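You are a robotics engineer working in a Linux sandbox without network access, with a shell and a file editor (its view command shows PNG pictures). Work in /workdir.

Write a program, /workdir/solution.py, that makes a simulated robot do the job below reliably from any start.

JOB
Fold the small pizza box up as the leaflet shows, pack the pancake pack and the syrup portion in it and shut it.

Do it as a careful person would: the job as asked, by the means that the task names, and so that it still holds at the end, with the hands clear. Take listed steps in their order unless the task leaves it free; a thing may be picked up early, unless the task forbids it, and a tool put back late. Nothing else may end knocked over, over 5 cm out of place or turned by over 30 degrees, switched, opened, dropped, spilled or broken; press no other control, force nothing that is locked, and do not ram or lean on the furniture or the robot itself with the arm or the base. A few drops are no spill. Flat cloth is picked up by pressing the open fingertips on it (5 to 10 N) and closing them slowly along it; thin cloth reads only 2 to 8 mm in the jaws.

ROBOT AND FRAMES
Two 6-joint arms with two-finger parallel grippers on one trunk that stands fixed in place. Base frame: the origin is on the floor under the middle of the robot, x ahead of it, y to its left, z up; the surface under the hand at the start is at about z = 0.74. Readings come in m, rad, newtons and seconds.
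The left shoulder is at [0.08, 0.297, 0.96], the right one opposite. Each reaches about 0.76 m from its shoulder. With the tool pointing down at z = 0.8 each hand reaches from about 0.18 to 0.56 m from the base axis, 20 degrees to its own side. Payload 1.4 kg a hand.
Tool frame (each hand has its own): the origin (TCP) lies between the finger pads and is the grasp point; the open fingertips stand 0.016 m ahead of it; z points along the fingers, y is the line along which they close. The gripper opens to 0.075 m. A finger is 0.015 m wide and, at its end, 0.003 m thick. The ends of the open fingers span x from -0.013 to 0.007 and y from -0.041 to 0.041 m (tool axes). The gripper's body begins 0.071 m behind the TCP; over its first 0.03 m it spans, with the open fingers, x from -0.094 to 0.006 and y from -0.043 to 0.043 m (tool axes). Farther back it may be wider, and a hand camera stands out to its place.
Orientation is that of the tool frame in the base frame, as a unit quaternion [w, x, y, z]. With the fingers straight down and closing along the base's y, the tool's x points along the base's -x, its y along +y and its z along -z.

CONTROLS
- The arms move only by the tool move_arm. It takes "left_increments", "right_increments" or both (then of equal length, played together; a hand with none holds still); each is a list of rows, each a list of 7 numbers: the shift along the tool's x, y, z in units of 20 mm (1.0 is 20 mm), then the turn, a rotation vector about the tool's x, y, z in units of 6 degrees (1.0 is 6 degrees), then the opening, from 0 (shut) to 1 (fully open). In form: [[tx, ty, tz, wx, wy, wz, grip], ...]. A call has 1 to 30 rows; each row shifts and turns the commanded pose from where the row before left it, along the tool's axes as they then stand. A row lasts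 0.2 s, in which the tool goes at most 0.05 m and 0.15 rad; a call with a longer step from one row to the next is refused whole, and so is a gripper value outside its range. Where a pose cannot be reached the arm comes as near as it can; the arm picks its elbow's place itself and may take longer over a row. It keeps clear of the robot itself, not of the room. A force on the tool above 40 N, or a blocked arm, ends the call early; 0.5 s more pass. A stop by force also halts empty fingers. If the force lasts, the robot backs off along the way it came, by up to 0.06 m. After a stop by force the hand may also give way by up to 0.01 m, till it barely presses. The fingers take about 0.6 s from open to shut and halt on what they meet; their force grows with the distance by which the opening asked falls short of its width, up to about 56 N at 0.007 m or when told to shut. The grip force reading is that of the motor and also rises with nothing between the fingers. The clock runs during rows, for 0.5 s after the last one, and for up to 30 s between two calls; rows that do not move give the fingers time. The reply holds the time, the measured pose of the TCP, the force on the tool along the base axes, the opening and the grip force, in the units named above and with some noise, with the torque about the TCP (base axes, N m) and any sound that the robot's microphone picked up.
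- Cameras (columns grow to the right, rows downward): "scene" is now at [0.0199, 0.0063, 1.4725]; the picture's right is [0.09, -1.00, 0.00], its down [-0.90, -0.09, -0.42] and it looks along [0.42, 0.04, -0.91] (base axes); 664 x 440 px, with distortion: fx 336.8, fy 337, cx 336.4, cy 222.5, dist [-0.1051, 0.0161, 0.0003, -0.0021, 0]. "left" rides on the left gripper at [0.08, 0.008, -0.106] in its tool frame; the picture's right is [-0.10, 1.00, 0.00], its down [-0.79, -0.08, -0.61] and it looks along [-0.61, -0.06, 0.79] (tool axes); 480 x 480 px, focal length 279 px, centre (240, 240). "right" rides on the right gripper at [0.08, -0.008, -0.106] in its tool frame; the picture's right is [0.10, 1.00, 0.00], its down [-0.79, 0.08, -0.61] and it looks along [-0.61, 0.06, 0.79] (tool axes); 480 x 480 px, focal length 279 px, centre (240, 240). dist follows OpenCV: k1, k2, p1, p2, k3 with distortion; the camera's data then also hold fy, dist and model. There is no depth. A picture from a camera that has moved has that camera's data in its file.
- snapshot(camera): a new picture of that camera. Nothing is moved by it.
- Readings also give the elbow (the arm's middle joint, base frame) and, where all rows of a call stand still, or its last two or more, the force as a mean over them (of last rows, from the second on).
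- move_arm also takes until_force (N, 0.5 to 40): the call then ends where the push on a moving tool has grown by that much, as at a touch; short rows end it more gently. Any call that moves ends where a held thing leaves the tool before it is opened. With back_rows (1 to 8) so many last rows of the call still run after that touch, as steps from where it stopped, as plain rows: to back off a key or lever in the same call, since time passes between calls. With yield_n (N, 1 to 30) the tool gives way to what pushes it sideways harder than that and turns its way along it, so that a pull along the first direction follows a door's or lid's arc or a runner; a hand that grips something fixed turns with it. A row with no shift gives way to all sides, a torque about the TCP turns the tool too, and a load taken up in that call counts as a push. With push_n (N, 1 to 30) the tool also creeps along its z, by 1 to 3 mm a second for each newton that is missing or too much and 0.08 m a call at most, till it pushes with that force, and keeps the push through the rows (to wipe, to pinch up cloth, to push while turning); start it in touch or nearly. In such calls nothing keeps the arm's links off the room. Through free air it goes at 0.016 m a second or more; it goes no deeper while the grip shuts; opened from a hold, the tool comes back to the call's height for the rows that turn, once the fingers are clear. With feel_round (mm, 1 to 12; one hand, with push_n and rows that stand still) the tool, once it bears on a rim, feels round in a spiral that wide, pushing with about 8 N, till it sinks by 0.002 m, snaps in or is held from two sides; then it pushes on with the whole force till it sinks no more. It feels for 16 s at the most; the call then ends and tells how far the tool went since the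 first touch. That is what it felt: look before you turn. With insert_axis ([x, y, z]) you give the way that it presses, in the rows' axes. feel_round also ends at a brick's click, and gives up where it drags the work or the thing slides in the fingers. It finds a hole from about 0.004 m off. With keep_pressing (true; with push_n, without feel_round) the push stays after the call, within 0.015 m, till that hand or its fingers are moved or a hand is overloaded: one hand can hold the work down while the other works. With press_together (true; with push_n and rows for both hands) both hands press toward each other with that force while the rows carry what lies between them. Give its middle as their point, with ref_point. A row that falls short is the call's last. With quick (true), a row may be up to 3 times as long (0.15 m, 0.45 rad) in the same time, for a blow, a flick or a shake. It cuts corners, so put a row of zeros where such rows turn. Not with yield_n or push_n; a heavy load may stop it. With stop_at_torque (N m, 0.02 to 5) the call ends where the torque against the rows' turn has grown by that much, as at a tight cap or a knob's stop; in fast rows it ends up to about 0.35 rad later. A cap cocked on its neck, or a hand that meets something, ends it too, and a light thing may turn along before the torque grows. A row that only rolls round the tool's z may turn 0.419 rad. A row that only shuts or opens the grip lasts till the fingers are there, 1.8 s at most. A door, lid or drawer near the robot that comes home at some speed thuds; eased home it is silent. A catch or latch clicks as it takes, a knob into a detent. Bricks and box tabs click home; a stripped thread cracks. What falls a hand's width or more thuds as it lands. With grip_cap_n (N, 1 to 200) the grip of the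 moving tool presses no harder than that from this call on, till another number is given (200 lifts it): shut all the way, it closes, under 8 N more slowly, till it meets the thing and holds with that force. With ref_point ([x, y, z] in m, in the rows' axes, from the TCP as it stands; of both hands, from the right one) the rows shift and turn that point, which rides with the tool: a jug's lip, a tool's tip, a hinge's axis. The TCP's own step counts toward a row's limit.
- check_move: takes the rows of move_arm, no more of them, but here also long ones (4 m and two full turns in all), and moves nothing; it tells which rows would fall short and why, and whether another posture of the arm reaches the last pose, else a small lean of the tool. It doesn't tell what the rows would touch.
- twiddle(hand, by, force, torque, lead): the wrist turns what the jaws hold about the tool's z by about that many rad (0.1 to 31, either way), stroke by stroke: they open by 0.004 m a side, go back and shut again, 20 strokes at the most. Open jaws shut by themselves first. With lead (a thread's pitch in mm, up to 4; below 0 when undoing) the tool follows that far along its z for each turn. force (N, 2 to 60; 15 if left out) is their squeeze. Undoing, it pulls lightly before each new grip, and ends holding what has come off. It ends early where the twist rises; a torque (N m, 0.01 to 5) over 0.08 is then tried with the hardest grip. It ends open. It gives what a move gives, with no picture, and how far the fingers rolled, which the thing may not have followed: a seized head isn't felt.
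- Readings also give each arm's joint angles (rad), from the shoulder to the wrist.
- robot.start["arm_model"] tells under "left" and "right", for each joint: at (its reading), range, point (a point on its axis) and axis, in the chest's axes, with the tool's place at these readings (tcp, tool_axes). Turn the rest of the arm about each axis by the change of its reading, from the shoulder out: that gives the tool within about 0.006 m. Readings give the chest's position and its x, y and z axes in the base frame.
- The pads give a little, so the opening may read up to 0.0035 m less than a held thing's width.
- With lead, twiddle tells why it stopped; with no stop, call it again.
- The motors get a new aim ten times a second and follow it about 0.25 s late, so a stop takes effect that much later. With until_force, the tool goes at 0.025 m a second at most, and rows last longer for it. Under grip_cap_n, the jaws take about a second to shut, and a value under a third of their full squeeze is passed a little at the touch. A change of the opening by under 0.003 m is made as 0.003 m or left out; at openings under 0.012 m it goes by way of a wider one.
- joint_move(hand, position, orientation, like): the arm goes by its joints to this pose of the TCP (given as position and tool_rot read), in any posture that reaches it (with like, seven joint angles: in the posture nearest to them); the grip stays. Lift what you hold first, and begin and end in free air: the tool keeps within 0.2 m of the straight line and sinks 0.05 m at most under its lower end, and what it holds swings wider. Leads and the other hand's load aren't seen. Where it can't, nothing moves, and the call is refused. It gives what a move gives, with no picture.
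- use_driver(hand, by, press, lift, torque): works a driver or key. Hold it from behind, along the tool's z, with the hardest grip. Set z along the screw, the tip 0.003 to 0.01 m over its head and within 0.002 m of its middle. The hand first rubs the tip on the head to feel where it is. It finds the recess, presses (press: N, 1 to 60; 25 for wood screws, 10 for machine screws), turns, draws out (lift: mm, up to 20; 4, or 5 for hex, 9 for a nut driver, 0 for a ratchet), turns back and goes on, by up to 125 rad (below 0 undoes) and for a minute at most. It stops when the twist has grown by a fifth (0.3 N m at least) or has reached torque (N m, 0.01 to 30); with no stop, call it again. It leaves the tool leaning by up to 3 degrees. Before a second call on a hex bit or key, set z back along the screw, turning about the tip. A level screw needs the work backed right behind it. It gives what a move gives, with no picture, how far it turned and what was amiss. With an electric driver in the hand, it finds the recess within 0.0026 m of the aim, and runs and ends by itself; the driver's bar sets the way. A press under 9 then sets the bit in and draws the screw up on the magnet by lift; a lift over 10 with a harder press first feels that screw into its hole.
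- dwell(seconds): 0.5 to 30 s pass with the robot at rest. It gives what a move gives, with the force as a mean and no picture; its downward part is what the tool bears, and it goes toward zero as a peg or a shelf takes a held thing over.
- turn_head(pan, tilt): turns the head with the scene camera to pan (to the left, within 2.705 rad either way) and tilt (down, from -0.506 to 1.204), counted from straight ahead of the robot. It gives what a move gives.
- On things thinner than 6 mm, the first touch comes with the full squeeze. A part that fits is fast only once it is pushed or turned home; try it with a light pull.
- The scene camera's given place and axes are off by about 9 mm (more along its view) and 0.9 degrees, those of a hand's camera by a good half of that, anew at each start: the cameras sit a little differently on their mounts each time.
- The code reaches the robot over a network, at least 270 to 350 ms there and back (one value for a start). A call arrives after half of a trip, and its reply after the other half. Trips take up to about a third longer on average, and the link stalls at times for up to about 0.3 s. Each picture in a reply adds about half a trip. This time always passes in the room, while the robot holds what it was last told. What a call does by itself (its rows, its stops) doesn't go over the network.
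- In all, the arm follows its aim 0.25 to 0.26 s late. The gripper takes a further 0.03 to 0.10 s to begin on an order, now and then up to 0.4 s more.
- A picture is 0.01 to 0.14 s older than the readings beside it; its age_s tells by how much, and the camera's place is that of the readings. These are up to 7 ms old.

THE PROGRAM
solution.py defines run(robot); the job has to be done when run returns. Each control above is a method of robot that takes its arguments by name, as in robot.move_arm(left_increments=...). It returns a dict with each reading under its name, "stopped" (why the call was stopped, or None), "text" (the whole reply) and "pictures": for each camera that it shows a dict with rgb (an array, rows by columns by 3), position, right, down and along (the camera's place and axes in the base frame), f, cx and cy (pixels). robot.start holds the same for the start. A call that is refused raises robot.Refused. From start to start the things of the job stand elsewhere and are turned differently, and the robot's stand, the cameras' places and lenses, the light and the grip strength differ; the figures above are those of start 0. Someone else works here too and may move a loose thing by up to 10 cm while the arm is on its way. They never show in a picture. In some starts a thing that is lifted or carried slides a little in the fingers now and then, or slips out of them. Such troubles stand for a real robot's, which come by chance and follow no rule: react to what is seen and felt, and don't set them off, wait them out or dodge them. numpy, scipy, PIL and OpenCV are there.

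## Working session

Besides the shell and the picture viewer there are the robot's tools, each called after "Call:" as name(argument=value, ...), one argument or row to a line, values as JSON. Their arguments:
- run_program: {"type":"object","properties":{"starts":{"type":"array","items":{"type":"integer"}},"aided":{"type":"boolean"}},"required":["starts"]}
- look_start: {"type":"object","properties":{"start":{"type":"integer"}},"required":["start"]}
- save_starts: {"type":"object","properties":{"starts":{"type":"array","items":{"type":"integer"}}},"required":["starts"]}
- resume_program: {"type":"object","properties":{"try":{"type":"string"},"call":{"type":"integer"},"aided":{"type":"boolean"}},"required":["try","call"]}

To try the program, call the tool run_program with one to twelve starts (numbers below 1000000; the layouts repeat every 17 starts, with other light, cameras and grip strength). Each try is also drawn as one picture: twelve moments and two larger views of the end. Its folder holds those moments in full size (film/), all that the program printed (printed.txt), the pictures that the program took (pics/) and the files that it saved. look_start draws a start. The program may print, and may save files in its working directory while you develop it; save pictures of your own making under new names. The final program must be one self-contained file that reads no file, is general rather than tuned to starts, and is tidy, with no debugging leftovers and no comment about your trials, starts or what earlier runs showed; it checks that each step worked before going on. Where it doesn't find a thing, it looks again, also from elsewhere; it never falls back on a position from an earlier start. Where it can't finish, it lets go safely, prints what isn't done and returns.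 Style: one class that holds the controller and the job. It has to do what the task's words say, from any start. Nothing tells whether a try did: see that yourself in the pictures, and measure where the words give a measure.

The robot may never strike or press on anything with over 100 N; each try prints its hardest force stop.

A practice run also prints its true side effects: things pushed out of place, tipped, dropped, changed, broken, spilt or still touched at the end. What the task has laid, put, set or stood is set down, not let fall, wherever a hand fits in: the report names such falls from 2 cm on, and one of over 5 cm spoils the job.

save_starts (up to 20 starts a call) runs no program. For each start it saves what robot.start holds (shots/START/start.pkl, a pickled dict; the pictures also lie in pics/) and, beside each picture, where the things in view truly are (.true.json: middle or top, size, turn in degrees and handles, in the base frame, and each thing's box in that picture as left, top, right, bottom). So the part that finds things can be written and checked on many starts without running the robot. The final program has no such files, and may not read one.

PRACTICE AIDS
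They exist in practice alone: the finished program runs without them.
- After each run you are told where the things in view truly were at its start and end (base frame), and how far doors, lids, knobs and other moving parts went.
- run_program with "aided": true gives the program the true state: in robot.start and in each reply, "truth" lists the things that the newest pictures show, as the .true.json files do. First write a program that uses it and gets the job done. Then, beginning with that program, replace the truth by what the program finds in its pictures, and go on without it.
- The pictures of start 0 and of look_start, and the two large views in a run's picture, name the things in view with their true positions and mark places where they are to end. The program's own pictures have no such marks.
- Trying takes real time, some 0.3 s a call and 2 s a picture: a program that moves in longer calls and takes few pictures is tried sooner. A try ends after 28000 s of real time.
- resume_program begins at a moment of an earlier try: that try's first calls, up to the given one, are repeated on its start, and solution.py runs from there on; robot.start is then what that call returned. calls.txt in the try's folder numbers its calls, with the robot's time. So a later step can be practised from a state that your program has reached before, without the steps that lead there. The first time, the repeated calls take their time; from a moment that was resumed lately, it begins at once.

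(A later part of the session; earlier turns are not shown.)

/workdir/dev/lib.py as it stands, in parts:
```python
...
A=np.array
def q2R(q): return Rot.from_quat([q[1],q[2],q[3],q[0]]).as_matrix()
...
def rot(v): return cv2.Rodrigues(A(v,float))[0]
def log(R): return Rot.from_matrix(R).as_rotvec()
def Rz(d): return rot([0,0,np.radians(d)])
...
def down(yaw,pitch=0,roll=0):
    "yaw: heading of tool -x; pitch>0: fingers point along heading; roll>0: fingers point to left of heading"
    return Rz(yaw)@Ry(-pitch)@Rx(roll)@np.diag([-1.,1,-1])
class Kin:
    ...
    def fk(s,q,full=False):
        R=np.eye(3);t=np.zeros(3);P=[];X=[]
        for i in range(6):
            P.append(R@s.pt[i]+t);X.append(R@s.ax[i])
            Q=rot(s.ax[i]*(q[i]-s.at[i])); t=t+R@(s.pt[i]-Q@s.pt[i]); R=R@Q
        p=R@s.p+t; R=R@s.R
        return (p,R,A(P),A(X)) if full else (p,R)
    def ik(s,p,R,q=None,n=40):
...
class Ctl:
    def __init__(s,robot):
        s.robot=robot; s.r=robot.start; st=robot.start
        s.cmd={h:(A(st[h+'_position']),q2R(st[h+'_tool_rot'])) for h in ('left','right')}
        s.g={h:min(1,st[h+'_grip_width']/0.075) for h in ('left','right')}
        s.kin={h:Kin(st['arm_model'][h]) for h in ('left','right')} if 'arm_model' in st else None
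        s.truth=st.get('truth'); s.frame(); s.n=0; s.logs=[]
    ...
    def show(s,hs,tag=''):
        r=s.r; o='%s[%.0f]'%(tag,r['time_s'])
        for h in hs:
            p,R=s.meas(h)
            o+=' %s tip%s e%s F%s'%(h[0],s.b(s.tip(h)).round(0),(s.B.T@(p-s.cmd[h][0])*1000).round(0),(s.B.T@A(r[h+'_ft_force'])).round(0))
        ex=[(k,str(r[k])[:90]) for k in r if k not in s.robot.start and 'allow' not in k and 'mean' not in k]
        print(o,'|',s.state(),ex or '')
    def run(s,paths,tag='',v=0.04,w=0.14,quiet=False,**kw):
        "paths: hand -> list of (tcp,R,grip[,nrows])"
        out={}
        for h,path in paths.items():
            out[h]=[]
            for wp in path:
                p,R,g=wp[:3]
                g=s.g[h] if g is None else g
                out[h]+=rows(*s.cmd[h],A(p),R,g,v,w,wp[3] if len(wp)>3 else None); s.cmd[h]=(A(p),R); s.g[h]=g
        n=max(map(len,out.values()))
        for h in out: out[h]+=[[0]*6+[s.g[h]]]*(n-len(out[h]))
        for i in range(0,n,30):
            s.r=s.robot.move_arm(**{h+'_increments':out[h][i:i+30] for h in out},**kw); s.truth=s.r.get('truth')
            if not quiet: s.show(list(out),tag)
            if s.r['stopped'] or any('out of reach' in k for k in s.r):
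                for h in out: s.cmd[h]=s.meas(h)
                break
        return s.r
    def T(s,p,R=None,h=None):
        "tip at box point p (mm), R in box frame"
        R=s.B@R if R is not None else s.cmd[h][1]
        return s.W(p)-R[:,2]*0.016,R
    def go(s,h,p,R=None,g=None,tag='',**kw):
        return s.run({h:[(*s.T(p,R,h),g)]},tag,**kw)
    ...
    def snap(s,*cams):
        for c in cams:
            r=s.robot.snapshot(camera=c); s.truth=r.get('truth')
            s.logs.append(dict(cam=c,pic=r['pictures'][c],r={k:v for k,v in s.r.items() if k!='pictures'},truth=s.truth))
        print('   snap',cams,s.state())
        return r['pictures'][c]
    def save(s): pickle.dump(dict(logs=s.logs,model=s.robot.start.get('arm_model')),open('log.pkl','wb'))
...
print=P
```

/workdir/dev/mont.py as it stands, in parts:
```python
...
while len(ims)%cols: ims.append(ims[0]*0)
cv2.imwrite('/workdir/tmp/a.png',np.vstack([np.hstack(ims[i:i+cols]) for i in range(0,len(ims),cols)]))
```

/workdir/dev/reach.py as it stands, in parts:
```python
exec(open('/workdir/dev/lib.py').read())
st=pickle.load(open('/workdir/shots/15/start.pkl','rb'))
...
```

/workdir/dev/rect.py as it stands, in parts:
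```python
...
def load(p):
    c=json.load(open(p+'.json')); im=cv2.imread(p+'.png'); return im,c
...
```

```bash
cd /workdir; cat > dev/o.sh <<'EOF'
#!/bin/bash
d=$(ls -d /workdir/runs/${1}* | tail -1); cut -c1-${2:-200} $d/out.txt | sed 's/\. / /g; s/\.\]/]/g; s/  */ /g; s/\[ /[/g'
EOF
chmod +x dev/o.sh; dev/o.sh
```

```text
[8] l tip[-13 253 15] e[-13 21 49] F[2 -4 10] | box [-10 20] -176.0 t0 z0.742 
 snap ('right',) box [-10 20] -176.0 t0 z0.742 
roll 0 g 0
[14] r tip[-2 345 0] e[-2 38 3] F[1 9 1] | box [0 0] -176.0 t0 z0.741 
 snap ('right',) box [0 0] -176.0 t0 z0.741 
[16] r tip[-2 344 1] e[-2 37 -2] F[-1 9 0] | box [0 0] -176.0 t0 z0.741 FL2 
[18] r tip[-2 345 3] e[-2 37 -3] F[-0 8 -0] | box [0 0] -176.0 t0 z0.741 FL5 
[19] r tip[-2 344 7] e[-2 37 -2] F[-1 8 -2] | box [0 0] -176.0 t0 z0.741 FL9 
[20] r tip[-2 344 8] e[-2 37 -4] F[-1 8 -2] | box [0 0] -176.0 t0 z0.741 FL11 
[21] r tip[1 309 11] e[1 4 -4] F[-0 1 -0] | box [0 0] -176.0 t0 z0.742 
[23] r tip[1 306 15] e[1 1 -3] F[0 1 -1] | box [0 0] -176.0 t0 z0.741 
[24] r tip[2 306 21] e[2 1 -3] F[-0 -1 -1] | box [0 0] -176.0 t0 z0.741 
 snap ('right',) box [0 0] -176.0 t0 z0.741 
roll 25 g 0.25
[32] r tip[-5 328 5] e[-4 31 5] F[1 9 7] | box [0 0] -176.0 t0 z0.741 
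 snap ('right',) box [0 0] -176.0 t0 z0.741 
[34] r tip[-5 328 5] e[-4 31 -2] F[-0 8 4] | box [0 0] -176.0 t0 z0.741 
[36] r tip[-4 329 5] e[-4 31 -4] F[-0 8 1] | box [0 0] -176.0 t0 z0.741 
[37] r tip[-4 328 5] e[-4 30 -8] F[-0 8 0] | box [0 0] -176.0 t0 z0.741 
[38] r tip[-4 329 6] e[-3 31 -9] F[-1 7 -2] | box [0 0] -176.0 t0 z0.741 FL1 
[40] r tip[-4 328 8] e[-4 30 -10] F[-1 9 -1] | box [0 0] -176.0 t0 z0.741 FL4 
[41] r tip[-4 328 11] e[-3 30 -11] F[-1 7 -2] | box [0 0] -176.0 t0 z0.741 FL8 
[42] r tip[-1 302 21] e[-1 5 -6] F[0 -0 -0] | box [0 0] -176.0 t0 z0.741 
 snap ('right',) box [0 0] -176.0 t0 z0.741 
roll 55 g 0.25
[50] r tip[-7 335 19] e[-6 35 15] F[-0 1 -1] | box [0 1] -176.0 t0 z0.742 [('stops so far', '1, the hardest at 40 N'), ('stopped in row 11 (right hand)', 'the force on the tool passed i
 snap ('right',) box [0 1] -176.0 t0 z0.742 
[54] r tip[-1 297 16] e[-1 -2 5] F[-1 0 2] | box [-2 -36] -177.0 t0 z0.742 [('stops so far', '1, the hardest at 40 N')]
[55] r tip[-1 297 16] e[-1 -2 2] F[0 1 1] | box [-2 -36] -177.0 t0 z0.741 [('stops so far', '1, the hardest at 40 N')]
[56] r tip[-0 297 16] e[-0 -3 -0] F[-0 1 -1] | box [-2 -36] -177.0 t0 z0.742 [('stops so far', '1, the hardest at 40 N')]
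[58] r tip[-1 298 18] e[-1 -2 -2] F[-0 -0 -1] | box [-2 -36] -177.0 t0 z0.742 [('stops so far', '1, the hardest at 40 N')]
[59] r tip[-1 298 20] e[-1 -2 -2] F[-1 1 -1] | box [-2 -36] -177.0 t0 z0.742 [('stops so far', '1, the hardest at 40 N')]
[60] r tip[-1 298 23] e[-1 -2 -3] F[0 -0 -0] | box [-2 -36] -177.0 t0 z0.742 [('stops so far', '1, the hardest at 40 N')]
[62] r tip[-1 298 30] e[-1 -2 -2] F[-0 -0 0] | box [-2 -36] -177.0 t0 z0.742 [('stops so far', '1, the hardest at 40 N')]
 snap ('right',) box [-2 -36] -177.0 t0 z0.742 
roll -10 g 0
[69] r tip[-2 358 1] e[-2 68 4] F[1 1 2] | box [0 0] -177.0 t0 z0.742 [('right hand out of reach, approached as far as the arm can', 'row 3 (row 3: the arm would meet the other arm; sh
 snap ('right',) box [0 0] -177.0 t0 z0.742 
[71] r tip[-2 358 1] e[-2 68 -2] F[1 1 3] | box [0 0] -177.0 t0 z0.742 [('right hand out of reach, approached as far as the arm can', 'row 2 (row 2: the arm would meet the other arm; sh
[72] r tip[-2 358 1] e[-2 68 -5] F[1 1 2] | box [0 0] -177.0 t0 z0.742 [('right hand out of reach, approached as far as the arm can', 'row 1 (row 1: the arm would meet the other arm; sh
[73] r tip[-2 358 1] e[-2 68 -8] F[1 2 3] | box [0 0] -177.0 t0 z0.742 [('right hand out of reach, approached as far as the arm can', 'row 2 (row 2: the arm would meet the other arm; sh
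[75] r tip[-2 358 1] e[-2 68 -11] F[1 2 2] | box [0 0] -177.0 t0 z0.742 [('right hand out of reach, approached as far as the arm can', 'row 2 (row 2: the arm would meet the other arm;
[76] r tip[-2 358 1] e[-2 68 -14] F[1 1 2] | box [0 0] -177.0 t0 z0.742 [('right hand out of reach, approached as far as the arm can', 'row 3 (row 3: the arm would meet the other arm;
[78] r tip[-2 358 1] e[-2 68 -17] F[2 1 3] | box [0 0] -177.0 t0 z0.742 [('right hand out of reach, approached as far as the arm can', 'row 3 (row 3: the arm would meet the other arm;
[79] r tip[-2 358 1] e[-2 68 -23] F[0 2 2] | box [0 0] -177.0 t0 z0.742 [('right hand out of reach, approached as far as the arm can', 'row 1 (row 1: the arm would meet the other arm;
 snap ('right',) box [0 0] -177.0 t0 z0.742 
[82] r tip[1 350 34] e[1 55 6] F[-0 4 1] | box [-0 -1] -177.0 t0 z0.741 [('right hand out of reach, approached as far as the arm can', 'row 3 (row 3: the arm would meet the other ar
[83] r tip[1 350 34] e[1 10 6] F[-1 5 -0] | box [-0 -1] -177.0 t0 z0.741 [('right hand out of reach, approached as far as the arm can', 'row 1 (row 1: the arm would meet the other ar
[84] r tip[1 350 34] e[1 75 6] F[1 5 -1] | box [-0 -1] -177.0 t0 z0.741 [('right hand out of reach, approached as far as the arm can', 'row 1 (row 1: the arm would meet the other ar
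 snap ('right',) box [-0 -1] -177.0 t0 z0.741 
[85] r tip[1 350 34] e[1 10 6] F[0 5 1] | box [-0 -1] -177.0 t0 z0.741 [('right hand out of reach, approached as far as the arm can', 'row 1 (row 1: the arm would meet the other arm; 
 snap ('right',) box [-0 -1] -177.0 t0 z0.741 
```

```bash
cd /workdir; python3 - <<'EOF'
s=open('dev/lib.py').read()
s=s.replace("            if not quiet: s.show(list(out),tag)\n","            s.logs.append(dict(cmd=dict(s.cmd),last=i+30>=n,r={k:v for k,v in s.r.items() if k!='pictures'}))\n            if not quiet: s.show(list(out),tag)\n")
s=s.replace("s.logs.append(dict(cam=c,","s.logs.append(dict(cmd=dict(s.cmd),cam=c,")
s=s.replace("ex=[(k,str(r[k])[:90]) for k in r if k not in s.robot.start and 'allow' not in k and 'mean' not in k]","ex=[(k[:12],str(r[k])[:60]) for k in r if k not in s.robot.start and 'allow' not in k and 'mean' not in k and 'so far' not in k]")
open('dev/lib.py','w').write(s)
EOF
cat > dev/e7.py <<'EOF'
def run(robot):
    c=Ctl(robot)
    rng=np.random.default_rng(1)
    for h,sg in (('left',1),('right',-1)):
        c.run({h:[(A([0.36,0.2*sg,0.88]),down(-30*sg,10),0.0)]},quiet=True)
        spots=[((40,-90),down(180-40,10)),((-40,-100),down(180-70,20)),((60,-20),down(180,0,-25))] if sg>0 else [((40,220),down(180+40,10)),((-40,250),down(180+70,20)),((60,120),down(180,0,25))]
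        for (x,y),R in spots:
            for z in (120,60):
                c.go(h,[x,y,z],R,quiet=True); c.snap(h)
            for d in [(0,0,15),(0,0,-10),(0,0,-30),(12,0,-30),(0,12,-30),(-12,0,-30),(0,-12,-30),(0,0,-10),(0,0,30)]:
                c.go(h,A([x,y,0])+d,R,v=0.01); c.snap(h)
        for i in range(10):
            for _ in range(100):
                p=A([rng.uniform(-80,80),rng.uniform(-150,50) if sg>0 else rng.uniform(80,280),rng.uniform(70,160)]); R=down(180-sg*rng.uniform(-30,100),rng.uniform(-20,25),rng.uniform(-30,30))
                if c.kin[h].ik(*c.T(p,R))[1]<1e-3: break
            c.go(h,p,R,quiet=True); c.snap(h)
        c.run({h:[(A([0.30,0.4*sg,0.92]),down(0,0),0.0)]},quiet=True)
    c.snap('scene')
    c.save()
EOF
cat dev/lib.py dev/e7.py > solution.py
```

```text
(no output)
```

Call:
run_program(
  starts=[15],
  aided=true,
)

```text
start 15: the program ran to its end; ended at 208 s after 177 calls; force stops 0; side effects: none; picture: runs/008_start15/film.png
truly, at the start (base frame, m): small pizza box middle [0.366, 0.077, 0.741], turned -177.0 degrees; pancake pack middle [0.451, 0.386, 0.751], turned 76.0 degrees; small pizza box inside top [0.366, 0.075, 0.743], turned -177.0 degrees; syrup portion middle [0.339, -0.407, 0.749], turned 131.0 degrees; small pizza box lid flap middle [0.384, -0.244, 0.741], turned to 0.0 degrees (shut 90.0, open 0.0); small pizza box right lid wing middle [0.282, -0.151, 0.741], turned to 0.0 degrees (shut 90.0, open 0.0); small pizza box inner wall middle [0.356, 0.246, 0.741], turned to -0.0 degrees (shut 90.0, open 0.0); small pizza box wall top middle [0.358, 0.218, 0.741], turned to -0.0 degrees (shut 90.0, open 0.0); small pizza box lid middle [0.378, -0.142, 0.741], turned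 to 0.0 degrees (shut 90.0, open 0.0); small pizza box right front ear middle [0.252, 0.183, 0.741], turned to -0.0 degrees (shut 90.0, open 0.0); small pizza box front wall middle [0.359, 0.189, 0.741], turned to -0.0 degrees (shut 90.0, open 0.0); small pizza box left lid wing middle [0.475, -0.14, 0.741], turned to 0.0 degrees (shut 90.0, open 0.0)
truly, at the end (base frame, m): small pizza box middle [0.373, 0.078, 0.742], turned -178.0 degrees; pancake pack middle [0.451, 0.386, 0.751], turned 76.0 degrees; small pizza box inside top [0.373, 0.076, 0.743], turned -178.0 degrees; syrup portion middle [0.339, -0.407, 0.749], turned 131.0 degrees; small pizza box inner wall middle [0.367, 0.247, 0.742], turned to -0.0 degrees (shut 90.0, open 0.0); small pizza box lid flap middle [0.385, -0.244, 0.742], turned to 0.1 degrees (shut 90.0, open 0.0); small pizza box wall top middle [0.368, 0.219, 0.742], turned to 0.4 degrees (shut 90.0, open 0.0); small pizza box right front ear middle [0.262, 0.186, 0.742], turned to 0.2 degrees (shut 90.0, open 0.0); small pizza box front wall middle [0.369, 0.19, 0.742], turned to -0.0 degrees (shut 90.0, open 0.0); small pizza box right lid wing middle [0.285, -0.148, 0.742], turned to 0.4 degrees (shut 90.0, open 0.0); small pizza box left front ear middle [0.476, 0.194, 0.742], turned to 0.1 degrees (shut 90.0, open 0.0); small pizza box lid middle [0.381, -0.141, 0.742], turned to -0.0 degrees (shut 90.0, open 0.0); small pizza box left lid wing middle [0.478, -0.141, 0.742], turned to 0.2 degrees (shut 90.0, open 0.0); small pizza box right side middle [0.266, 0.074, 0.742], turned to 0.2 degrees (shut 90.0, open 0.0); small pizza box left side middle [0.48, 0.082, 0.742], turned to 0.2 degrees (shut 90.0, open 0.0); small pizza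 box right back ear middle [0.27, -0.038, 0.742], turned to 0.1 degrees (shut 90.0, open 0.0)
truly, parts that move: small pizza box lid flap turns from 90 (shut) to 0 (open) degrees: 0 at the start, 0 to 0.1 on the way, 0.1 at the end; small pizza box right lid wing turns from 90 (shut) to 0 (open) degrees: 0 at the start, 0 to 0.4 on the way, 0.4 at the end; small pizza box inner wall turns from 90 (shut) to 0 (open) degrees: -0 at the start, -0 to -0 on the way, -0 at the end; small pizza box wall top turns from 90 (shut) to 0 (open) degrees: -0 at the start, -0 to 0.5 on the way, 0.4 at the end; small pizza box lid turns from 90 (shut) to 0 (open) degrees: 0 at the start, 0 to 0.1 on the way, -0 at the end; small pizza box right front ear turns from 90 (shut) to 0 (open) degrees: -0 at the start, -0 to 0.2 on the way, 0.2 at the end; small pizza box front wall turns from 90 (shut) to 0 (open) degrees: -0 at the start, -0 to 0.2 on the way, -0 at the end; small pizza box left lid wing turns from 90 (shut) to 0 (open) degrees: 0 at the start, 0 to 0.2 on the way, 0.2 at the end
```

```bash
cd /workdir; cat > dev/stiff.py <<'EOF'
exec(open('/workdir/dev/lib.py').read().replace('print=P',''))
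import glob,sys
L=pickle.load(open(glob.glob('runs/008*/log.pkl')[0],'rb'))
for h in ('left','right'):
    k=Kin(L['model'][h]); D=[];T=[];E=[]
    for l in L['logs']:
        if 'cam' in l or not l['last'] or any('reach' in x for x in l['r']): continue
        r=l['r']; q=A(r[h+'_joint angles'])[[0,1,3,4,5,6]]
        qm,_=k.ik(A(r[h+'_position']),q2R(r[h+'_tool_rot']),q); E.append(qm-q)
        qc,e=k.ik(*l['cmd'][h],q)
        p,R,Pj,X=k.fk(q,True); J=np.vstack([np.cross(X,p-Pj).T,X.T])
        D.append(qm-qc); T.append(J.T@np.r_[r[h+'_ft_force'],r[h+'_moment']])
    D=A(D);T=A(T); print(h,len(D),'fk err',np.mean(E,0),np.std(E,0))
    for j in range(6):
        a=np.linalg.lstsq(np.c_[D[:,j],np.ones(len(D))],T[:,j],rcond=None)[0]
        print(j,a,'res',np.std(T[:,j]-a[0]*D[:,j]-a[1]).round(3),'range',D[:,j].min().round(3),D[:,j].max().round(3), 'median abs',np.median(np.abs(D[:,j])).round(4))
EOF
python3 dev/stiff.py; dev/o.sh | grep -v snap | head -28
```

```text
left 90 fk err [ 0.0003 -0.     -0.      0.0004  0.0003  0.0004] [0.0007 0.0008 0.0011 0.0012 0.0007 0.0009]
0 [69.5713  0.0715] res 0.248 range -0.027 0.008 median abs 0.0025
1 [76.6494 -0.4809] res 0.387 range -0.093 0.015 median abs 0.0082
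2 [67.0521 -0.1641] res 0.505 range -0.051 0.014 median abs 0.0029
3 [9.3009 0.0075] res 0.265 range -0.032 0.178 median abs 0.0033
4 [ 9.8469 -0.0013] res 0.111 range -0.151 0.021 median abs 0.0008
5 [7.6624 0.0274] res 0.054 range -0.01 0.039 median abs 0.0049
right 90 fk err [ 0.0005 -0.0003 -0.0005  0.0002  0.     -0.0004] [0.0007 0.0009 0.001  0.0012 0.0008 0.001 ]
0 [50.8259 -0.0193] res 0.209 range -0.022 0.008 median abs 0.0009
1 [76.3726 -0.1321] res 0.344 range -0.093 0.011 median abs 0.002
2 [54.9466 -0.0779] res 0.384 range -0.03 0.015 median abs 0.0018
3 [14.1916  0.0019] res 0.23 range -0.036 0.156 median abs 0.0016
4 [10.5581 -0.002 ] res 0.109 range -0.111 0.035 median abs 0.0009
5 [8.801 0.008] res 0.045 range -0.017 0.029 median abs 0.0011
[8] l tip[40 -89 16] e[-0 1 1] F[-0 -0 0] | box [0 0] -177.0 t0 z0.741 
[10] l tip[40 -89 3] e[-0 1 13] F[2 -1 14] | box [0 0] -177.0 t0 z0.741 
[12] l tip[41 -88 0] e[1 2 31] F[5 -2 32] | box [0 0] -177.0 t0 z0.742 
[14] l tip[41 -87 2] e[-11 3 32] F[1 -3 32] | box [0 0] -177.0 t0 z0.742 
[16] l tip[41 -87 2] e[0 -8 32] F[3 -3 34] | box [0 0] -177.0 t0 z0.742 
[18] l tip[39 -90 1] e[10 0 31] F[4 -1 30] | box [0 0] -177.0 t0 z0.742 
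[19] l tip[39 -90 1] e[-1 11 31] F[3 -1 32] | box [0 0] -177.0 t0 z0.742 
[21] l tip[41 -88 4] e[0 2 14] F[2 -2 14] | box [0 0] -177.0 t0 z0.742 
[24] l tip[43 -90 26] e[2 -0 -4] F[0 0 -0] | box [0 0] -177.0 t0 z0.742 
[30] l tip[-41 -100 16] e[-1 -0 1] F[2 -0 0] | box [0 0] -177.0 t0 z0.742 
[32] l tip[-40 -100 4] e[-0 0 14] F[4 -3 11] | box [0 0] -177.0 t0 z0.742 
[34] l tip[-40 -99 2] e[-0 1 32] F[6 -3 28] | box [0 0] -177.0 t0 z0.742 
[36] l tip[-40 -98 3] e[-11 2 33] F[4 -5 26] | box [0 0] -177.0 t0 z0.742 
[38] l tip[-40 -97 2] e[-0 -9 32] F[6 -6 27] | box [0 0] -177.0 t0 z0.742 
[40] l tip[-41 -100 2] e[10 0 32] F[7 -3 26] | box [0 0] -177.0 t0 z0.742 
[42] l tip[-41 -101 2] e[-1 10 32] F[4 -2 25] | box [0 0] -177.0 t0 z0.742 
[44] l tip[-40 -99 4] e[-0 1 14] F[1 -2 12] | box [0 0] -177.0 t0 z0.742 
[46] l tip[-37 -101 27] e[2 -1 -3] F[0 -0 0] | box [0 0] -177.0 t0 z0.742 
[54] l tip[59 -21 15] e[-1 -1 0] F[-0 1 1] | box [0 0] -177.0 t0 z0.742 
[56] l tip[59 -17 0] e[-1 3 10] F[0 -3 8] | box [0 3] -177.0 t0 z0.741 
[58] l tip[59 -9 -2] e[-2 10 28] F[1 -8 20] | box [-1 11] -177.0 t0 z0.741 
[60] l tip[59 -5 -1] e[-13 13 28] F[-1 -8 21] | box [-1 14] -177.0 t0 z0.741 
[61] l tip[57 2 -2] e[-3 9 27] F[-1 -9 20] | box [-3 22] -177.0 t0 z0.741 
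[63] l tip[56 -0 -2] e[7 18 27] F[3 -1 13] | box [-3 22] -177.0 t0 z0.741 
[65] l tip[56 -1 -2] e[-4 29 27] F[1 4 10] | box [-3 22] -177.0 t0 z0.741 
[67] l tip[55 -5 0] e[-5 14 9] F[-0 1 4] | box [-3 18] -177.0 t0 z0.741 
[69] l tip[63 -21 27] e[3 -1 -3] F[0 -1 -1] | box [-3 15] -177.0 t0 z0.741 
[112] r tip[40 222 16] e[-0 2 1] F[-1 -1 0] | box [-3 15] -177.0 t0 z0.741 
```

```bash
cd /workdir; cat > dev/vis.py <<'EOF'
# ---- model of the blank, mm, box frame
def _mir(p): return [(-x,y) for x,y in p][::-1]
def _sym(p): return p+_mir(p)
_ear=[(84.5,83.2),(130.5,83.2),(130.5,123),(120,142),(84.5,142)]
_fear=[(x,-y) for x,y in _ear][::-1]
_side=[(81.5,-83.2),(132.5,-83.2),(132.5,83.2),(81.5,83.2)]
_wing=[(77.2,144),(88,147.5),(98,155),(109,170),(119.5,192),(119.5,277),(77.2,293)]
PANELS={ # name: parent, hinge point, hinge axis, outline (counter-clockwise)
 'B':(None,None,None,_sym([(81.5,-86.5),(81.5,86.5)])),
 'RS':('B',(81.5,0),(0,-1),_side),'LS':('B',(-81.5,0),(0,1),_mir(_side)),
 'RF':('RS',(0,-83.2),(-1,0),_fear),'LF':('LS',(0,-83.2),(-1,0),_mir(_fear)),
 'RB':('RS',(0,83.2),(1,0),_ear),'LB':('LS',(0,83.2),(1,0),_mir(_ear)),
 'FW':('B',(0,-86.5),(-1,0),_sym([(82.5,-137.5),(82.5,-86.5)])),
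 'WT':('FW',(0,-137.5),(-1,0),_sym([(78.5,-144.4),(78.5,-137.5)])),
 'IW':('WT',(0,-144.4),(-1,0),_sym([(27,-193),(28,-196),(60,-196),(61.5,-193),(75.5,-193),(78.5,-144.4)])),
 'BW':('B',(0,86.5),(1,0),_sym([(81.5,86.5),(81.5,137.6)])),
 'LID':('BW',(0,137.6),(1,0),_sym([(77.2,137.6),(77.2,300.7)])),
 'RW':('LID',(77.2,0),(0,-1),_wing),'LW':('LID',(-77.2,0),(0,1),_mir(_wing)),
 'FL':('LID',(0,300.7),(1,0),_sym([(71,300.7),(60,343)]))}
def panel_frames(angles):
    F={}
    for n,(par,pt,ax,_) in PANELS.items():
        if par is None: F[n]=(np.eye(3),np.zeros(3)); continue
        Q=rot(A([*ax,0.])*np.radians(angles.get(n,0))); p=A([*pt,1.5]); R,t=F[par]
        F[n]=(R@Q,t+R@(p-Q@p))
    return F
def flat_outline(step=5):
    im=np.zeros((600*2,300*2),np.uint8)
    for n,v in PANELS.items(): cv2.fillPoly(im,[np.round((A(v[3])+[150,220])*2*16).astype(np.int32)],1,shift=4)
    P=[];N=[]
    for n,v in PANELS.items():
        o=A(v[3],float)
        for a,b in zip(o,np.roll(o,-1,0)):
            L=np.linalg.norm(b-a); k=int(L//step)
            for i in range(k):
                p=a+(b-a)*(i+.5)/k; nn=A([b[1]-a[1],a[0]-b[0]])/L
                if all(im[int(q[1]*2+440),int(q[0]*2+300)]==0 for q in (p+nn*2,p+nn*5)): P.append(p);N.append(nn)
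    return A(P),A(N)
FLAT=flat_outline()
def chroma(rgb):
    f=cv2.GaussianBlur(rgb.astype(np.float32),(0,0),0.7)
    return (f[...,0]-f[...,2])/(f.sum(2)+30), f.mean(2)
def proj(cam,X):
    z=np.maximum(X[...,2],1e-3); x=X[...,0]/z; y=X[...,1]/z
    if 'dist' in cam:
        k1,k2,p1,p2,k3=cam['dist']; r=np.minimum(x*x+y*y,2.5); d=1+r*(k1+r*(k2+r*k3))
        x,y=x*d+2*p1*x*y+p2*(r+2*x*x),y*d+p1*(r+2*y*y)+2*p2*x*y
    return np.stack([cam['f']*x+cam['cx']-.5,cam.get('fy',cam['f'])*y+cam['cy']-.5],-1)
def campose(cam):
    u,_,v=np.linalg.svd(A([cam['right'],cam['down'],cam['along']]).T); return A(cam['position']),u@v
def samp(im,uv): return cv2.remap(im,uv[...,0].astype(np.float32),uv[...,1].astype(np.float32),cv2.INTER_LINEAR,borderMode=cv2.BORDER_CONSTANT,borderValue=np.nan)
def fit_flat(cam,p,R,sig=(15,0.06),spans=(40,25,15,8,4,3,3)):
    "camera pose (p mm,R) in the box frame"
    ch,lum=chroma(cam['rgb']); card=ch>0.12; ref=np.median(lum[card]) if card.any() else 100
    dark=cv2.dilate((lum<0.45*ref).astype(np.uint8),np.ones((5,5))); dark=cv2.dilate(cv2.erode((lum<0.45*ref).astype(np.uint8),np.ones((7,7))),np.ones((13,13)))
    ch=np.where(dark>0,np.nan,ch).astype(np.float32)
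    P2,N2=FLAT; p0,R0=p.copy(),R.copy()
    for span in spans:
        facing=((p[:2]-P2)*N2).sum(1)>0
        X=np.c_[P2,np.where(facing,0.5,3)]; T=np.c_[-N2[:,1],N2[:,0],0*N2[:,0]]
        C=(X-p)@R; uv=proj(cam,C); t=proj(cam,(X+T-p)@R)-uv; t/=np.linalg.norm(t,axis=1)[:,None]+1e-9; n=np.c_[t[:,1],-t[:,0]]
        n*=np.sign(((proj(cam,(X+np.c_[N2,0*N2[:,0]]-p)@R)-uv)*n).sum(1))[:,None]
        s=np.arange(-span-2,span+2.01,0.5); pr=samp(ch,uv[:,None]+n[:,None]*s[None,:,None])
        g=np.nan_to_num(pr[:,:-4]-pr[:,4:]); ss=s[2:-2]; i=g.argmax(1); gm=g.max(1); ok=(gm>0.04)&(C[:,2]>30)
        w=np.maximum(g-0.5*gm[:,None],0)*(np.abs(ss-ss[i][:,None])<2.1); d=(w*ss).sum(1)/(w.sum(1)+1e-9)
        tg=uv+n*d[:,None]
        if ok.sum()<10: return p,R,0,9
        X,n,tg=X[ok],n[ok],tg[ok]
        for it in range(4):
            f=lambda p,R:((proj(cam,(X-p)@R)-tg)*n).sum(1)
            e=f(p,R); J=np.stack([(f(p+dp,R)-e) for dp in np.eye(3)*.1]+[(f(p,rot(dr)@R)-e) for dr in np.eye(3)*1e-4],1)/A([.1]*3+[1e-4]*3)
            w=1/(1+(e/max(0.6,span/5))**2)/max(0.7,span/5)**2; W=1/A([sig[0]]*3+[sig[1]]*3)**2
            H=J.T@(J*w[:,None])+np.diag(W)
            dx=-np.linalg.solve(H,J.T@(w*e)+W*np.r_[p-p0,log(R@R0.T)]); p=p+dx[:3]; R=rot(dx[3:])@R
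    return p,R,int((np.abs(e)<1.5).sum()),float(np.median(np.abs(e)))
def draw(cam,p,R,angles={},col=(0,255,0),im=None,S=2):
    if im is None: im=cv2.resize(cam['rgb'][...,::-1],None,fx=S,fy=S,interpolation=cv2.INTER_CUBIC)
    for n,(Q,t) in panel_frames(angles).items():
        o=A(PANELS[n][3],float); o=np.concatenate([np.linspace(a,b,6) for a,b in zip(o,np.roll(o,-1,0))]); C=(np.c_[o,np.full(len(o),3)]@Q.T+t-p)@R
        uv=(proj(cam,C)+.5)*S-.5
        for i in range(len(o)-1):
            if min(C[i,2],C[i+1,2])>20: cv2.line(im,tuple(np.round(uv[i]*8).astype(int)),tuple(np.round(uv[i+1]*8).astype(int)),col,1,cv2.LINE_AA,3)
    return im
EOF
cat > dev/cal.py <<'EOF'
exec(open('/workdir/dev/lib.py').read().replace('print=P',''));exec(open('/workdir/dev/vis.py').read())
import glob,sys
L=pickle.load(open(glob.glob('runs/008*/log.pkl')[0],'rb')); ims=[];out=[]
for l in L['logs']:
    if 'cam' not in l or l['cam']=='scene': continue
    h=l['cam']; b=[t for t in l['truth'] if t['name']=='small pizza box'][0]; c=A([*b['centre'][:2],0.74]); B=Rz(b['yaw'])
    cp,cR=campose(l['pic']); p0=B.T@(cp-c)*1000; R0=B.T@cR
    p,R,n,e=fit_flat(l['pic'],p0,R0)
    tp,tR=A(l['r'][h+'_position']),q2R(l['r'][h+'_tool_rot']); tipc=cR.T@(tp+tR[:,2]*.016-cp)*1000
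    print(h[0],'tip',(p0+R0@tipc).round(0),'n',n,'e %.2f'%e,'dtip(tool)',(tR.T@B@(p+R@tipc-p0-R0@tipc)).round(1),'dz %.1f'%(p+R@tipc-p0-R0@tipc)[2],'drot(tool)',np.degrees(tR.T@B@log(R@R0.T)).round(1),'F',A(l['r'][h+'_ft_force']).round())
    ims.append(draw(l['pic'],p,R,S=1)); out.append((h,l['r'],l['cmd'],c+B@p/1000,B@R,cp,cR,n,e))
pickle.dump(out,open('tmp/cal.pkl','wb'))
ims=ims[::8][:12]
while len(ims)%4: ims.append(ims[0]*0)
cv2.imwrite('tmp/a.png',np.vstack([np.hstack(ims[i:i+4]) for i in range(0,len(ims),4)]))
EOF
python3 dev/cal.py | sed 's/\. / /g; s/\.\]/]/g; s/  */ /g; s/\[ /[/g'
```

```text
l tip [39 -89 118] n 234 e 0.12 dtip(tool) [1.4 -1.8 12.5] dz -12.6 drot(tool) [1.9 1.8 -1.6] F [0 -0 -0]
l tip [38 -88 61] n 189 e 0.13 dtip(tool) [1.3 -1.3 12 ] dz -12.0 drot(tool) [2 1.8 -1.5] F [-0 -2 1]
l tip [40 -89 16] n 105 e 0.11 dtip(tool) [1.3 -1.4 11.6] dz -11.6 drot(tool) [2 1.8 -1.4] F [0 0 0]
l tip [40 -89 3] n 96 e 0.11 dtip(tool) [1.1 -1.4 10.6] dz -10.6 drot(tool) [2 1.7 -1.3] F [-2 1 14]
l tip [41 -88 0] n 94 e 0.09 dtip(tool) [0.3 -1.2 8.7] dz -8.7 drot(tool) [2 1.6 -1.3] F [-5 2 32]
l tip [41 -87 2] n 95 e 0.10 dtip(tool) [1 0.9 9.3] dz -9.3 drot(tool) [1.8 1.6 -1.5] F [-1 3 32]
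l tip [41 -87 2] n 92 e 0.09 dtip(tool) [1.7 0.9 9.3] dz -9.5 drot(tool) [1.8 1.8 -1.5] F [-4 3 34]
l tip [39 -90 1] n 96 e 0.08 dtip(tool) [0.6 -2.7 8.8] dz -8.8 drot(tool) [2.3 1.7 -1.4] F [-4 1 30]
l tip [39 -90 1] n 103 e 0.10 dtip(tool) [0.1 -2.7 9 ] dz -8.8 drot(tool) [2.3 1.5 -1.4] F [-3 0 32]
l tip [41 -88 4] n 97 e 0.08 dtip(tool) [1.2 -0.5 10.4] dz -10.5 drot(tool) [2.1 1.6 -1.6] F [-2 2 14]
l tip [43 -90 26] n 126 e 0.12 dtip(tool) [1.8 -0.6 11.7] dz -11.8 drot(tool) [2.1 1.8 -1.5] F [-0 -0 -0]
l tip [-41 -100 118] n 175 e 0.08 dtip(tool) [-0.3 -6.5 11.9] dz -11.1 drot(tool) [2.1 -0 -1.7] F [-3 1 -0]
l tip [-42 -100 62] n 153 e 0.08 dtip(tool) [0.1 -5.7 11 ] dz -10.5 drot(tool) [2 -0.1 -1.8] F [-0 -1 0]
l tip [-41 -100 16] n 129 e 0.12 dtip(tool) [1 -5.5 10.2] dz -9.9 drot(tool) [2.1 -0.1 -1.8] F [-2 0 0]
l tip [-40 -100 4] n 123 e 0.12 dtip(tool) [1.3 -4.8 9.1] dz -9.0 drot(tool) [2 -0.1 -1.8] F [-4 2 12]
l tip [-40 -99 2] n 122 e 0.11 dtip(tool) [1.2 -4.4 7.1] dz -7.1 drot(tool) [2 -0.2 -2 ] F [-7 3 28]
l tip [-40 -98 3] n 122 e 0.15 dtip(tool) [1.5 -3.6 7.3] dz -7.4 drot(tool) [1.9 -0.2 -2.1] F [-4 5 26]
l tip [-40 -97 2] n 120 e 0.13 dtip(tool) [2.3 -3.6 7.3] dz -7.6 drot(tool) [2 -0 -2.1] F [-7 5 27]
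l tip [-41 -100 2] n 117 e 0.13 dtip(tool) [0.2 -5.1 7.2] dz -6.5 drot(tool) [2.2 -0.3 -2.1] F [-7 3 26]
l tip [-41 -101 2] n 124 e 0.13 dtip(tool) [-1.2 -5.7 7.6] dz -6.4 drot(tool) [2.2 -0.6 -2 ] F [-4 2 25]
l tip [-40 -99 4] n 122 e 0.12 dtip(tool) [1.8 -4.4 8.6] dz -8.6 drot(tool) [2.1 -0.2 -2.1] F [-2 2 12]
l tip [-37 -101 27] n 138 e 0.12 dtip(tool) [1.7 -4.9 10.2] dz -10.1 drot(tool) [2 -0.2 -2 ] F [-0 0 0]
l tip [60 -21 119] n 222 e 0.16 dtip(tool) [-2.7 0.2 9.1] dz -8.4 drot(tool) [0.8 2.3 -2.1] F [-0 1 1]
l tip [58 -22 59] n 176 e 0.13 dtip(tool) [-2.2 -0.2 8.4] dz -7.5 drot(tool) [0.8 2.4 -1.9] F [-2 0 1]
l tip [59 -21 15] n 123 e 0.10 dtip(tool) [-2.9 1.1 7.3] dz -7.1 drot(tool) [0.8 2.4 -2 ] F [0 -1 1]
l tip [59 -20 0] n 113 e 0.12 dtip(tool) [-3.3 0.3 6.5] dz -6.0 drot(tool) [0.9 2.3 -2.1] F [-0 3 8]
l tip [60 -20 -2] n 129 e 0.10 dtip(tool) [-3.8 -0.3 3.4] dz -2.9 drot(tool) [1.4 2.3 -2.3] F [-2 8 20]
l tip [60 -19 -1] n 131 e 0.09 dtip(tool) [-4.2 0.3 3.7] dz -3.3 drot(tool) [1.3 2.2 -2.2] F [1 8 21]
l tip [60 -20 -2] n 130 e 0.09 dtip(tool) [-4.1 -0.2 3.6] dz -3.1 drot(tool) [1.4 2.3 -2.4] F [0 9 20]
l tip [59 -22 -2] n 141 e 0.07 dtip(tool) [-2.5 -3 4.9] dz -2.7 drot(tool) [1.6 2.4 -2.2] F [-3 1 14]
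l tip [59 -23 -2] n 150 e 0.09 dtip(tool) [-2.8 -3.2 4.8] dz -2.2 drot(tool) [1.7 2.3 -2.1] F [-1 -4 10]
l tip [58 -23 0] n 129 e 0.08 dtip(tool) [-2.3 -1.2 6.4] dz -5.0 drot(tool) [1.3 2.3 -2.3] F [0 -1 4]
l tip [66 -36 27] n 139 e 0.12 dtip(tool) [-2.9 0.3 7.8] dz -7.2 drot(tool) [0.9 2.3 -2.4] F [-0 1 -1]
l tip [5 24 83] n 133 e 0.09 dtip(tool) [4.8 -2.5 16.2] dz -15.4 drot(tool) [2.3 0.6 -2.2] F [2 -2 1]
l tip [56 -82 118] n 100 e 0.06 dtip(tool) [-2 -1.9 12.8] dz -12.0 drot(tool) [-1.1 3.3 -1.6] F [1 0 -0]
l tip [-25 -9 97] n 139 e 0.16 dtip(tool) [-4 1.2 11.1] dz -11.8 drot(tool) [1.8 2 -2.4] F [4 -2 1]
l tip [-44 -112 135] n 82 e 0.06 dtip(tool) [-1.6 -5.1 12.3] dz -13.2 drot(tool) [1 3.4 -1.3] F [-1 1 -0]
l tip [6 -141 125] n 175 e 0.16 dtip(tool) [1.8 -7.5 16.2] dz -17.9 drot(tool) [2.6 0.9 -1 ] F [1 -2 -0]
l tip [-70 -59 112] n 82 e 0.06 dtip(tool) [-2.7 -4.2 12.8] dz -12.8 drot(tool) [-0.2 3.3 -1.5] F [-4 3 -1]
l tip [18 -114 145] n 168 e 0.17 dtip(tool) [0.2 -2.6 14.8] dz -14.9 drot(tool) [2.1 2.7 -1.6] F [1 -1 0]
l tip [-52 -0 131] n 108 e 0.12 dtip(tool) [2.4 -3.8 20.3] dz -19.6 drot(tool) [2.4 1.3 -1.5] F [2 -1 -0]
l tip [-48 -148 146] n 205 e 0.10 dtip(tool) [-1.4 -6.2 11.9] dz -10.6 drot(tool) [1.6 -1 -2.4] F [1 -0 1]
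l tip [-33 -162 129] n 223 e 0.13 dtip(tool) [-4 -5.5 10.8] dz -7.7 drot(tool) [1.9 -0.9 -2.3] F [-3 0 -1]
r tip [43 207 121] n 195 e 0.12 dtip(tool) [-11.9 6.4 1 ] dz 1.1 drot(tool) [2.1 -5.3 2.8] F [1 0 1]
r tip [42 205 62] n 139 e 0.16 dtip(tool) [-12.3 6.4 0.8] dz 1.4 drot(tool) [2.1 -5.3 2.6] F [2 0 -0]
r tip [43 206 16] n 90 e 0.14 dtip(tool) [-12.6 6.1 0.4] dz 1.8 drot(tool) [2 -5.3 2.5] F [1 1 0]
r tip [43 206 -0] n 76 e 0.14 dtip(tool) [-12.4 5.6 0.4] dz 1.8 drot(tool) [2 -5.3 2.5] F [-2 -1 8]
r tip [43 206 -0] n 74 e 0.12 dtip(tool) [-12.3 5.6 0.5] dz 1.6 drot(tool) [2.1 -5.3 2.5] F [-7 -3 27]
r tip [44 205 -1] n 76 e 0.16 dtip(tool) [-12.8 4.5 -0.3] dz 2.6 drot(tool) [2.2 -5.3 2.8] F [-4 -3 27]
r tip [42 207 -1] n 79 e 0.15 dtip(tool) [-12.9 7.5 0.7] dz 2.0 drot(tool) [1.9 -5.3 2.2] F [-7 -2 27]
r tip [42 206 0] n 74 e 0.14 dtip(tool) [-11.6 6.4 1.6] dz 0.2 drot(tool) [2 -5.2 2.3] F [-7 -4 26]
r tip [43 205 0] n 73 e 0.16 dtip(tool) [-11.9 3.7 0.3] dz 1.1 drot(tool) [2.3 -5.2 2.9] F [-4 -4 28]
r tip [42 206 -0] n 74 e 0.13 dtip(tool) [-12.5 6.3 0.3] dz 1.7 drot(tool) [2.1 -5.3 2.5] F [-2 -1 8]
r tip [45 207 29] n 114 e 0.13 dtip(tool) [-12.3 6.2 0.7] dz 1.3 drot(tool) [2.1 -5.3 2.6] F [0 -1 0]
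r tip [-34 235 119] n 174 e 0.11 dtip(tool) [-10.8 0.6 -0.4] dz 4.0 drot(tool) [5 -2.4 1.3] F [-2 -1 -0]
r tip [-35 235 64] n 145 e 0.14 dtip(tool) [-11 0.3 -0.9] dz 4.6 drot(tool) [5 -2.4 1.2] F [1 0 -0]
r tip [-37 235 16] n 119 e 0.13 dtip(tool) [-11 0.6 -2 ] dz 5.6 drot(tool) [5.1 -2.4 1.3] F [0 -0 1]
r tip [-38 235 -2] n 104 e 0.14 dtip(tool) [-10.6 0.5 -1.9] dz 5.4 drot(tool) [5.1 -2.4 1.4] F [-0 -0 6]
r tip [-38 233 -2] n 104 e 0.12 dtip(tool) [-10.4 0.4 -2.3] dz 5.7 drot(tool) [5.2 -2.4 1.4] F [-8 -5 22]
r tip [-37 233 -3] n 104 e 0.12 dtip(tool) [-10.2 -0.4 -3 ] dz 6.4 drot(tool) [5.2 -2.5 1.6] F [-5 -3 20]
r tip [-38 236 -2] n 111 e 0.13 dtip(tool) [-11.5 1.7 -1.7] dz 6.0 drot(tool) [4.9 -2.6 1.1] F [-7 -1 19]
r tip [-38 233 -1] n 105 e 0.10 dtip(tool) [-9 1.1 -1.8] dz 4.9 drot(tool) [5 -2.5 1.4] F [-9 -5 21]
r tip [-38 233 -2] n 85 e 0.13 dtip(tool) [-9 -0.5 -2.7] dz 5.5 drot(tool) [5.3 -2.4 1.8] F [-5 -5 22]
r tip [-38 235 -2] n 104 e 0.12 dtip(tool) [-10.5 0.6 -2.3] dz 5.7 drot(tool) [5.1 -2.4 1.4] F [-1 0 6]
r tip [-33 236 26] n 130 e 0.14 dtip(tool) [-10.5 0.8 -1.4] dz 4.8 drot(tool) [5.1 -2.4 1.3] F [-0 -0 -1]
r tip [62 106 118] n 200 e 0.11 dtip(tool) [-4.4 9.8 3 ] dz 1.4 drot(tool) [-1.8 -4.9 0.9] F [-1 -0 -1]
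r tip [62 106 61] n 187 e 0.11 dtip(tool) [-4.4 10.3 2.8] dz 1.8 drot(tool) [-1.9 -4.8 0.8] F [0 0 1]
r tip [63 105 14] n 121 e 0.11 dtip(tool) [-4.6 9.7 2 ] dz 2.3 drot(tool) [-1.8 -4.8 0.9] F [0 -0 1]
r tip [64 105 -2] n 111 e 0.13 dtip(tool) [-5 10 2.3] dz 2.3 drot(tool) [-1.9 -4.7 0.6] F [-2 -3 7]
r tip [61 106 -3] n 117 e 0.13 dtip(tool) [-2.9 11.4 2.2] dz 3.8 drot(tool) [-2.2 -4.6 0.9] F [-2 -7 16]
r tip [63 106 -4] n 126 e 0.10 dtip(tool) [-4.2 12 1.2] dz 5.3 drot(tool) [-2.4 -4.3 0.6] F [0 -4 14]
r tip [60 107 -4] n 135 e 0.11 dtip(tool) [-2 12.9 2 ] dz 5.2 drot(tool) [-2.2 -4.1 0.2] F [-2 2 8]
r tip [61 105 -3] n 126 e 0.11 dtip(tool) [-2.1 10.8 2.6] dz 3.2 drot(tool) [-2.1 -4.1 0.3] F [-4 -5 15]
r tip [61 106 -3] n 125 e 0.11 dtip(tool) [-2.8 11.7 1.6] dz 4.6 drot(tool) [-2.3 -4.2 0.6] F [-0 -4 13]
r tip [61 109 -2] n 117 e 0.11 dtip(tool) [-2.5 12.5 2 ] dz 4.3 drot(tool) [-2.2 -4.4 0.5] F [1 2 0]
r tip [68 122 28] n 141 e 0.10 dtip(tool) [-3 10.9 3 ] dz 2.0 drot(tool) [-1.8 -4.7 0.9] F [0 -0 -1]
r tip [-43 209 140] n 176 e 0.16 dtip(tool) [-13.6 2 2.8] dz -5.9 drot(tool) [5.1 -2.2 4.7] F [-3 -2 -0]
r tip [66 167 122] n 169 e 0.12 dtip(tool) [-2.7 13 -4.6] dz 10.0 drot(tool) [-4.1 -3.8 2.5] F [1 1 -0]
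r tip [55 258 129] n 124 e 0.14 dtip(tool) [-5.6 11.4 -1.7] dz -0.3 drot(tool) [-2.2 -4.4 5.5] F [1 -0 -0]
r tip [59 98 145] n 205 e 0.20 dtip(tool) [-0.6 16 6.8] dz -9.8 drot(tool) [-4 -4.2 3.8] F [-1 -2 0]
r tip [37 118 103] n 139 e 0.14 dtip(tool) [0.9 11.2 6.3] dz -7.0 drot(tool) [-4.7 -3.4 2.6] F [2 1 0]
r tip [-60 207 102] n 103 e 0.14 dtip(tool) [-12.4 4.8 0.6] dz 1.0 drot(tool) [4.2 -3.7 2.9] F [0 1 1]
r tip [63 211 141] n 180 e 0.17 dtip(tool) [-5.9 14.6 1.3] dz -5.4 drot(tool) [-1.7 -5 5.1] F [1 -0 -0]
r tip [85 133 91] n 159 e 0.18 dtip(tool) [-0.3 10.8 3.5] dz -0.6 drot(tool) [-3.8 -3.9 1.4] F [0 -1 1]
r tip [37 108 104] n 127 e 0.11 dtip(tool) [-8.4 15.1 0.8] dz 0.0 drot(tool) [-0.8 -5.2 3.8] F [-1 0 -1]
r tip [20 247 132] n 153 e 0.15 dtip(tool) [-8.1 8.4 3.4] dz -4.7 drot(tool) [-0.3 -5.4 4 ] F [1 1 -1]
```

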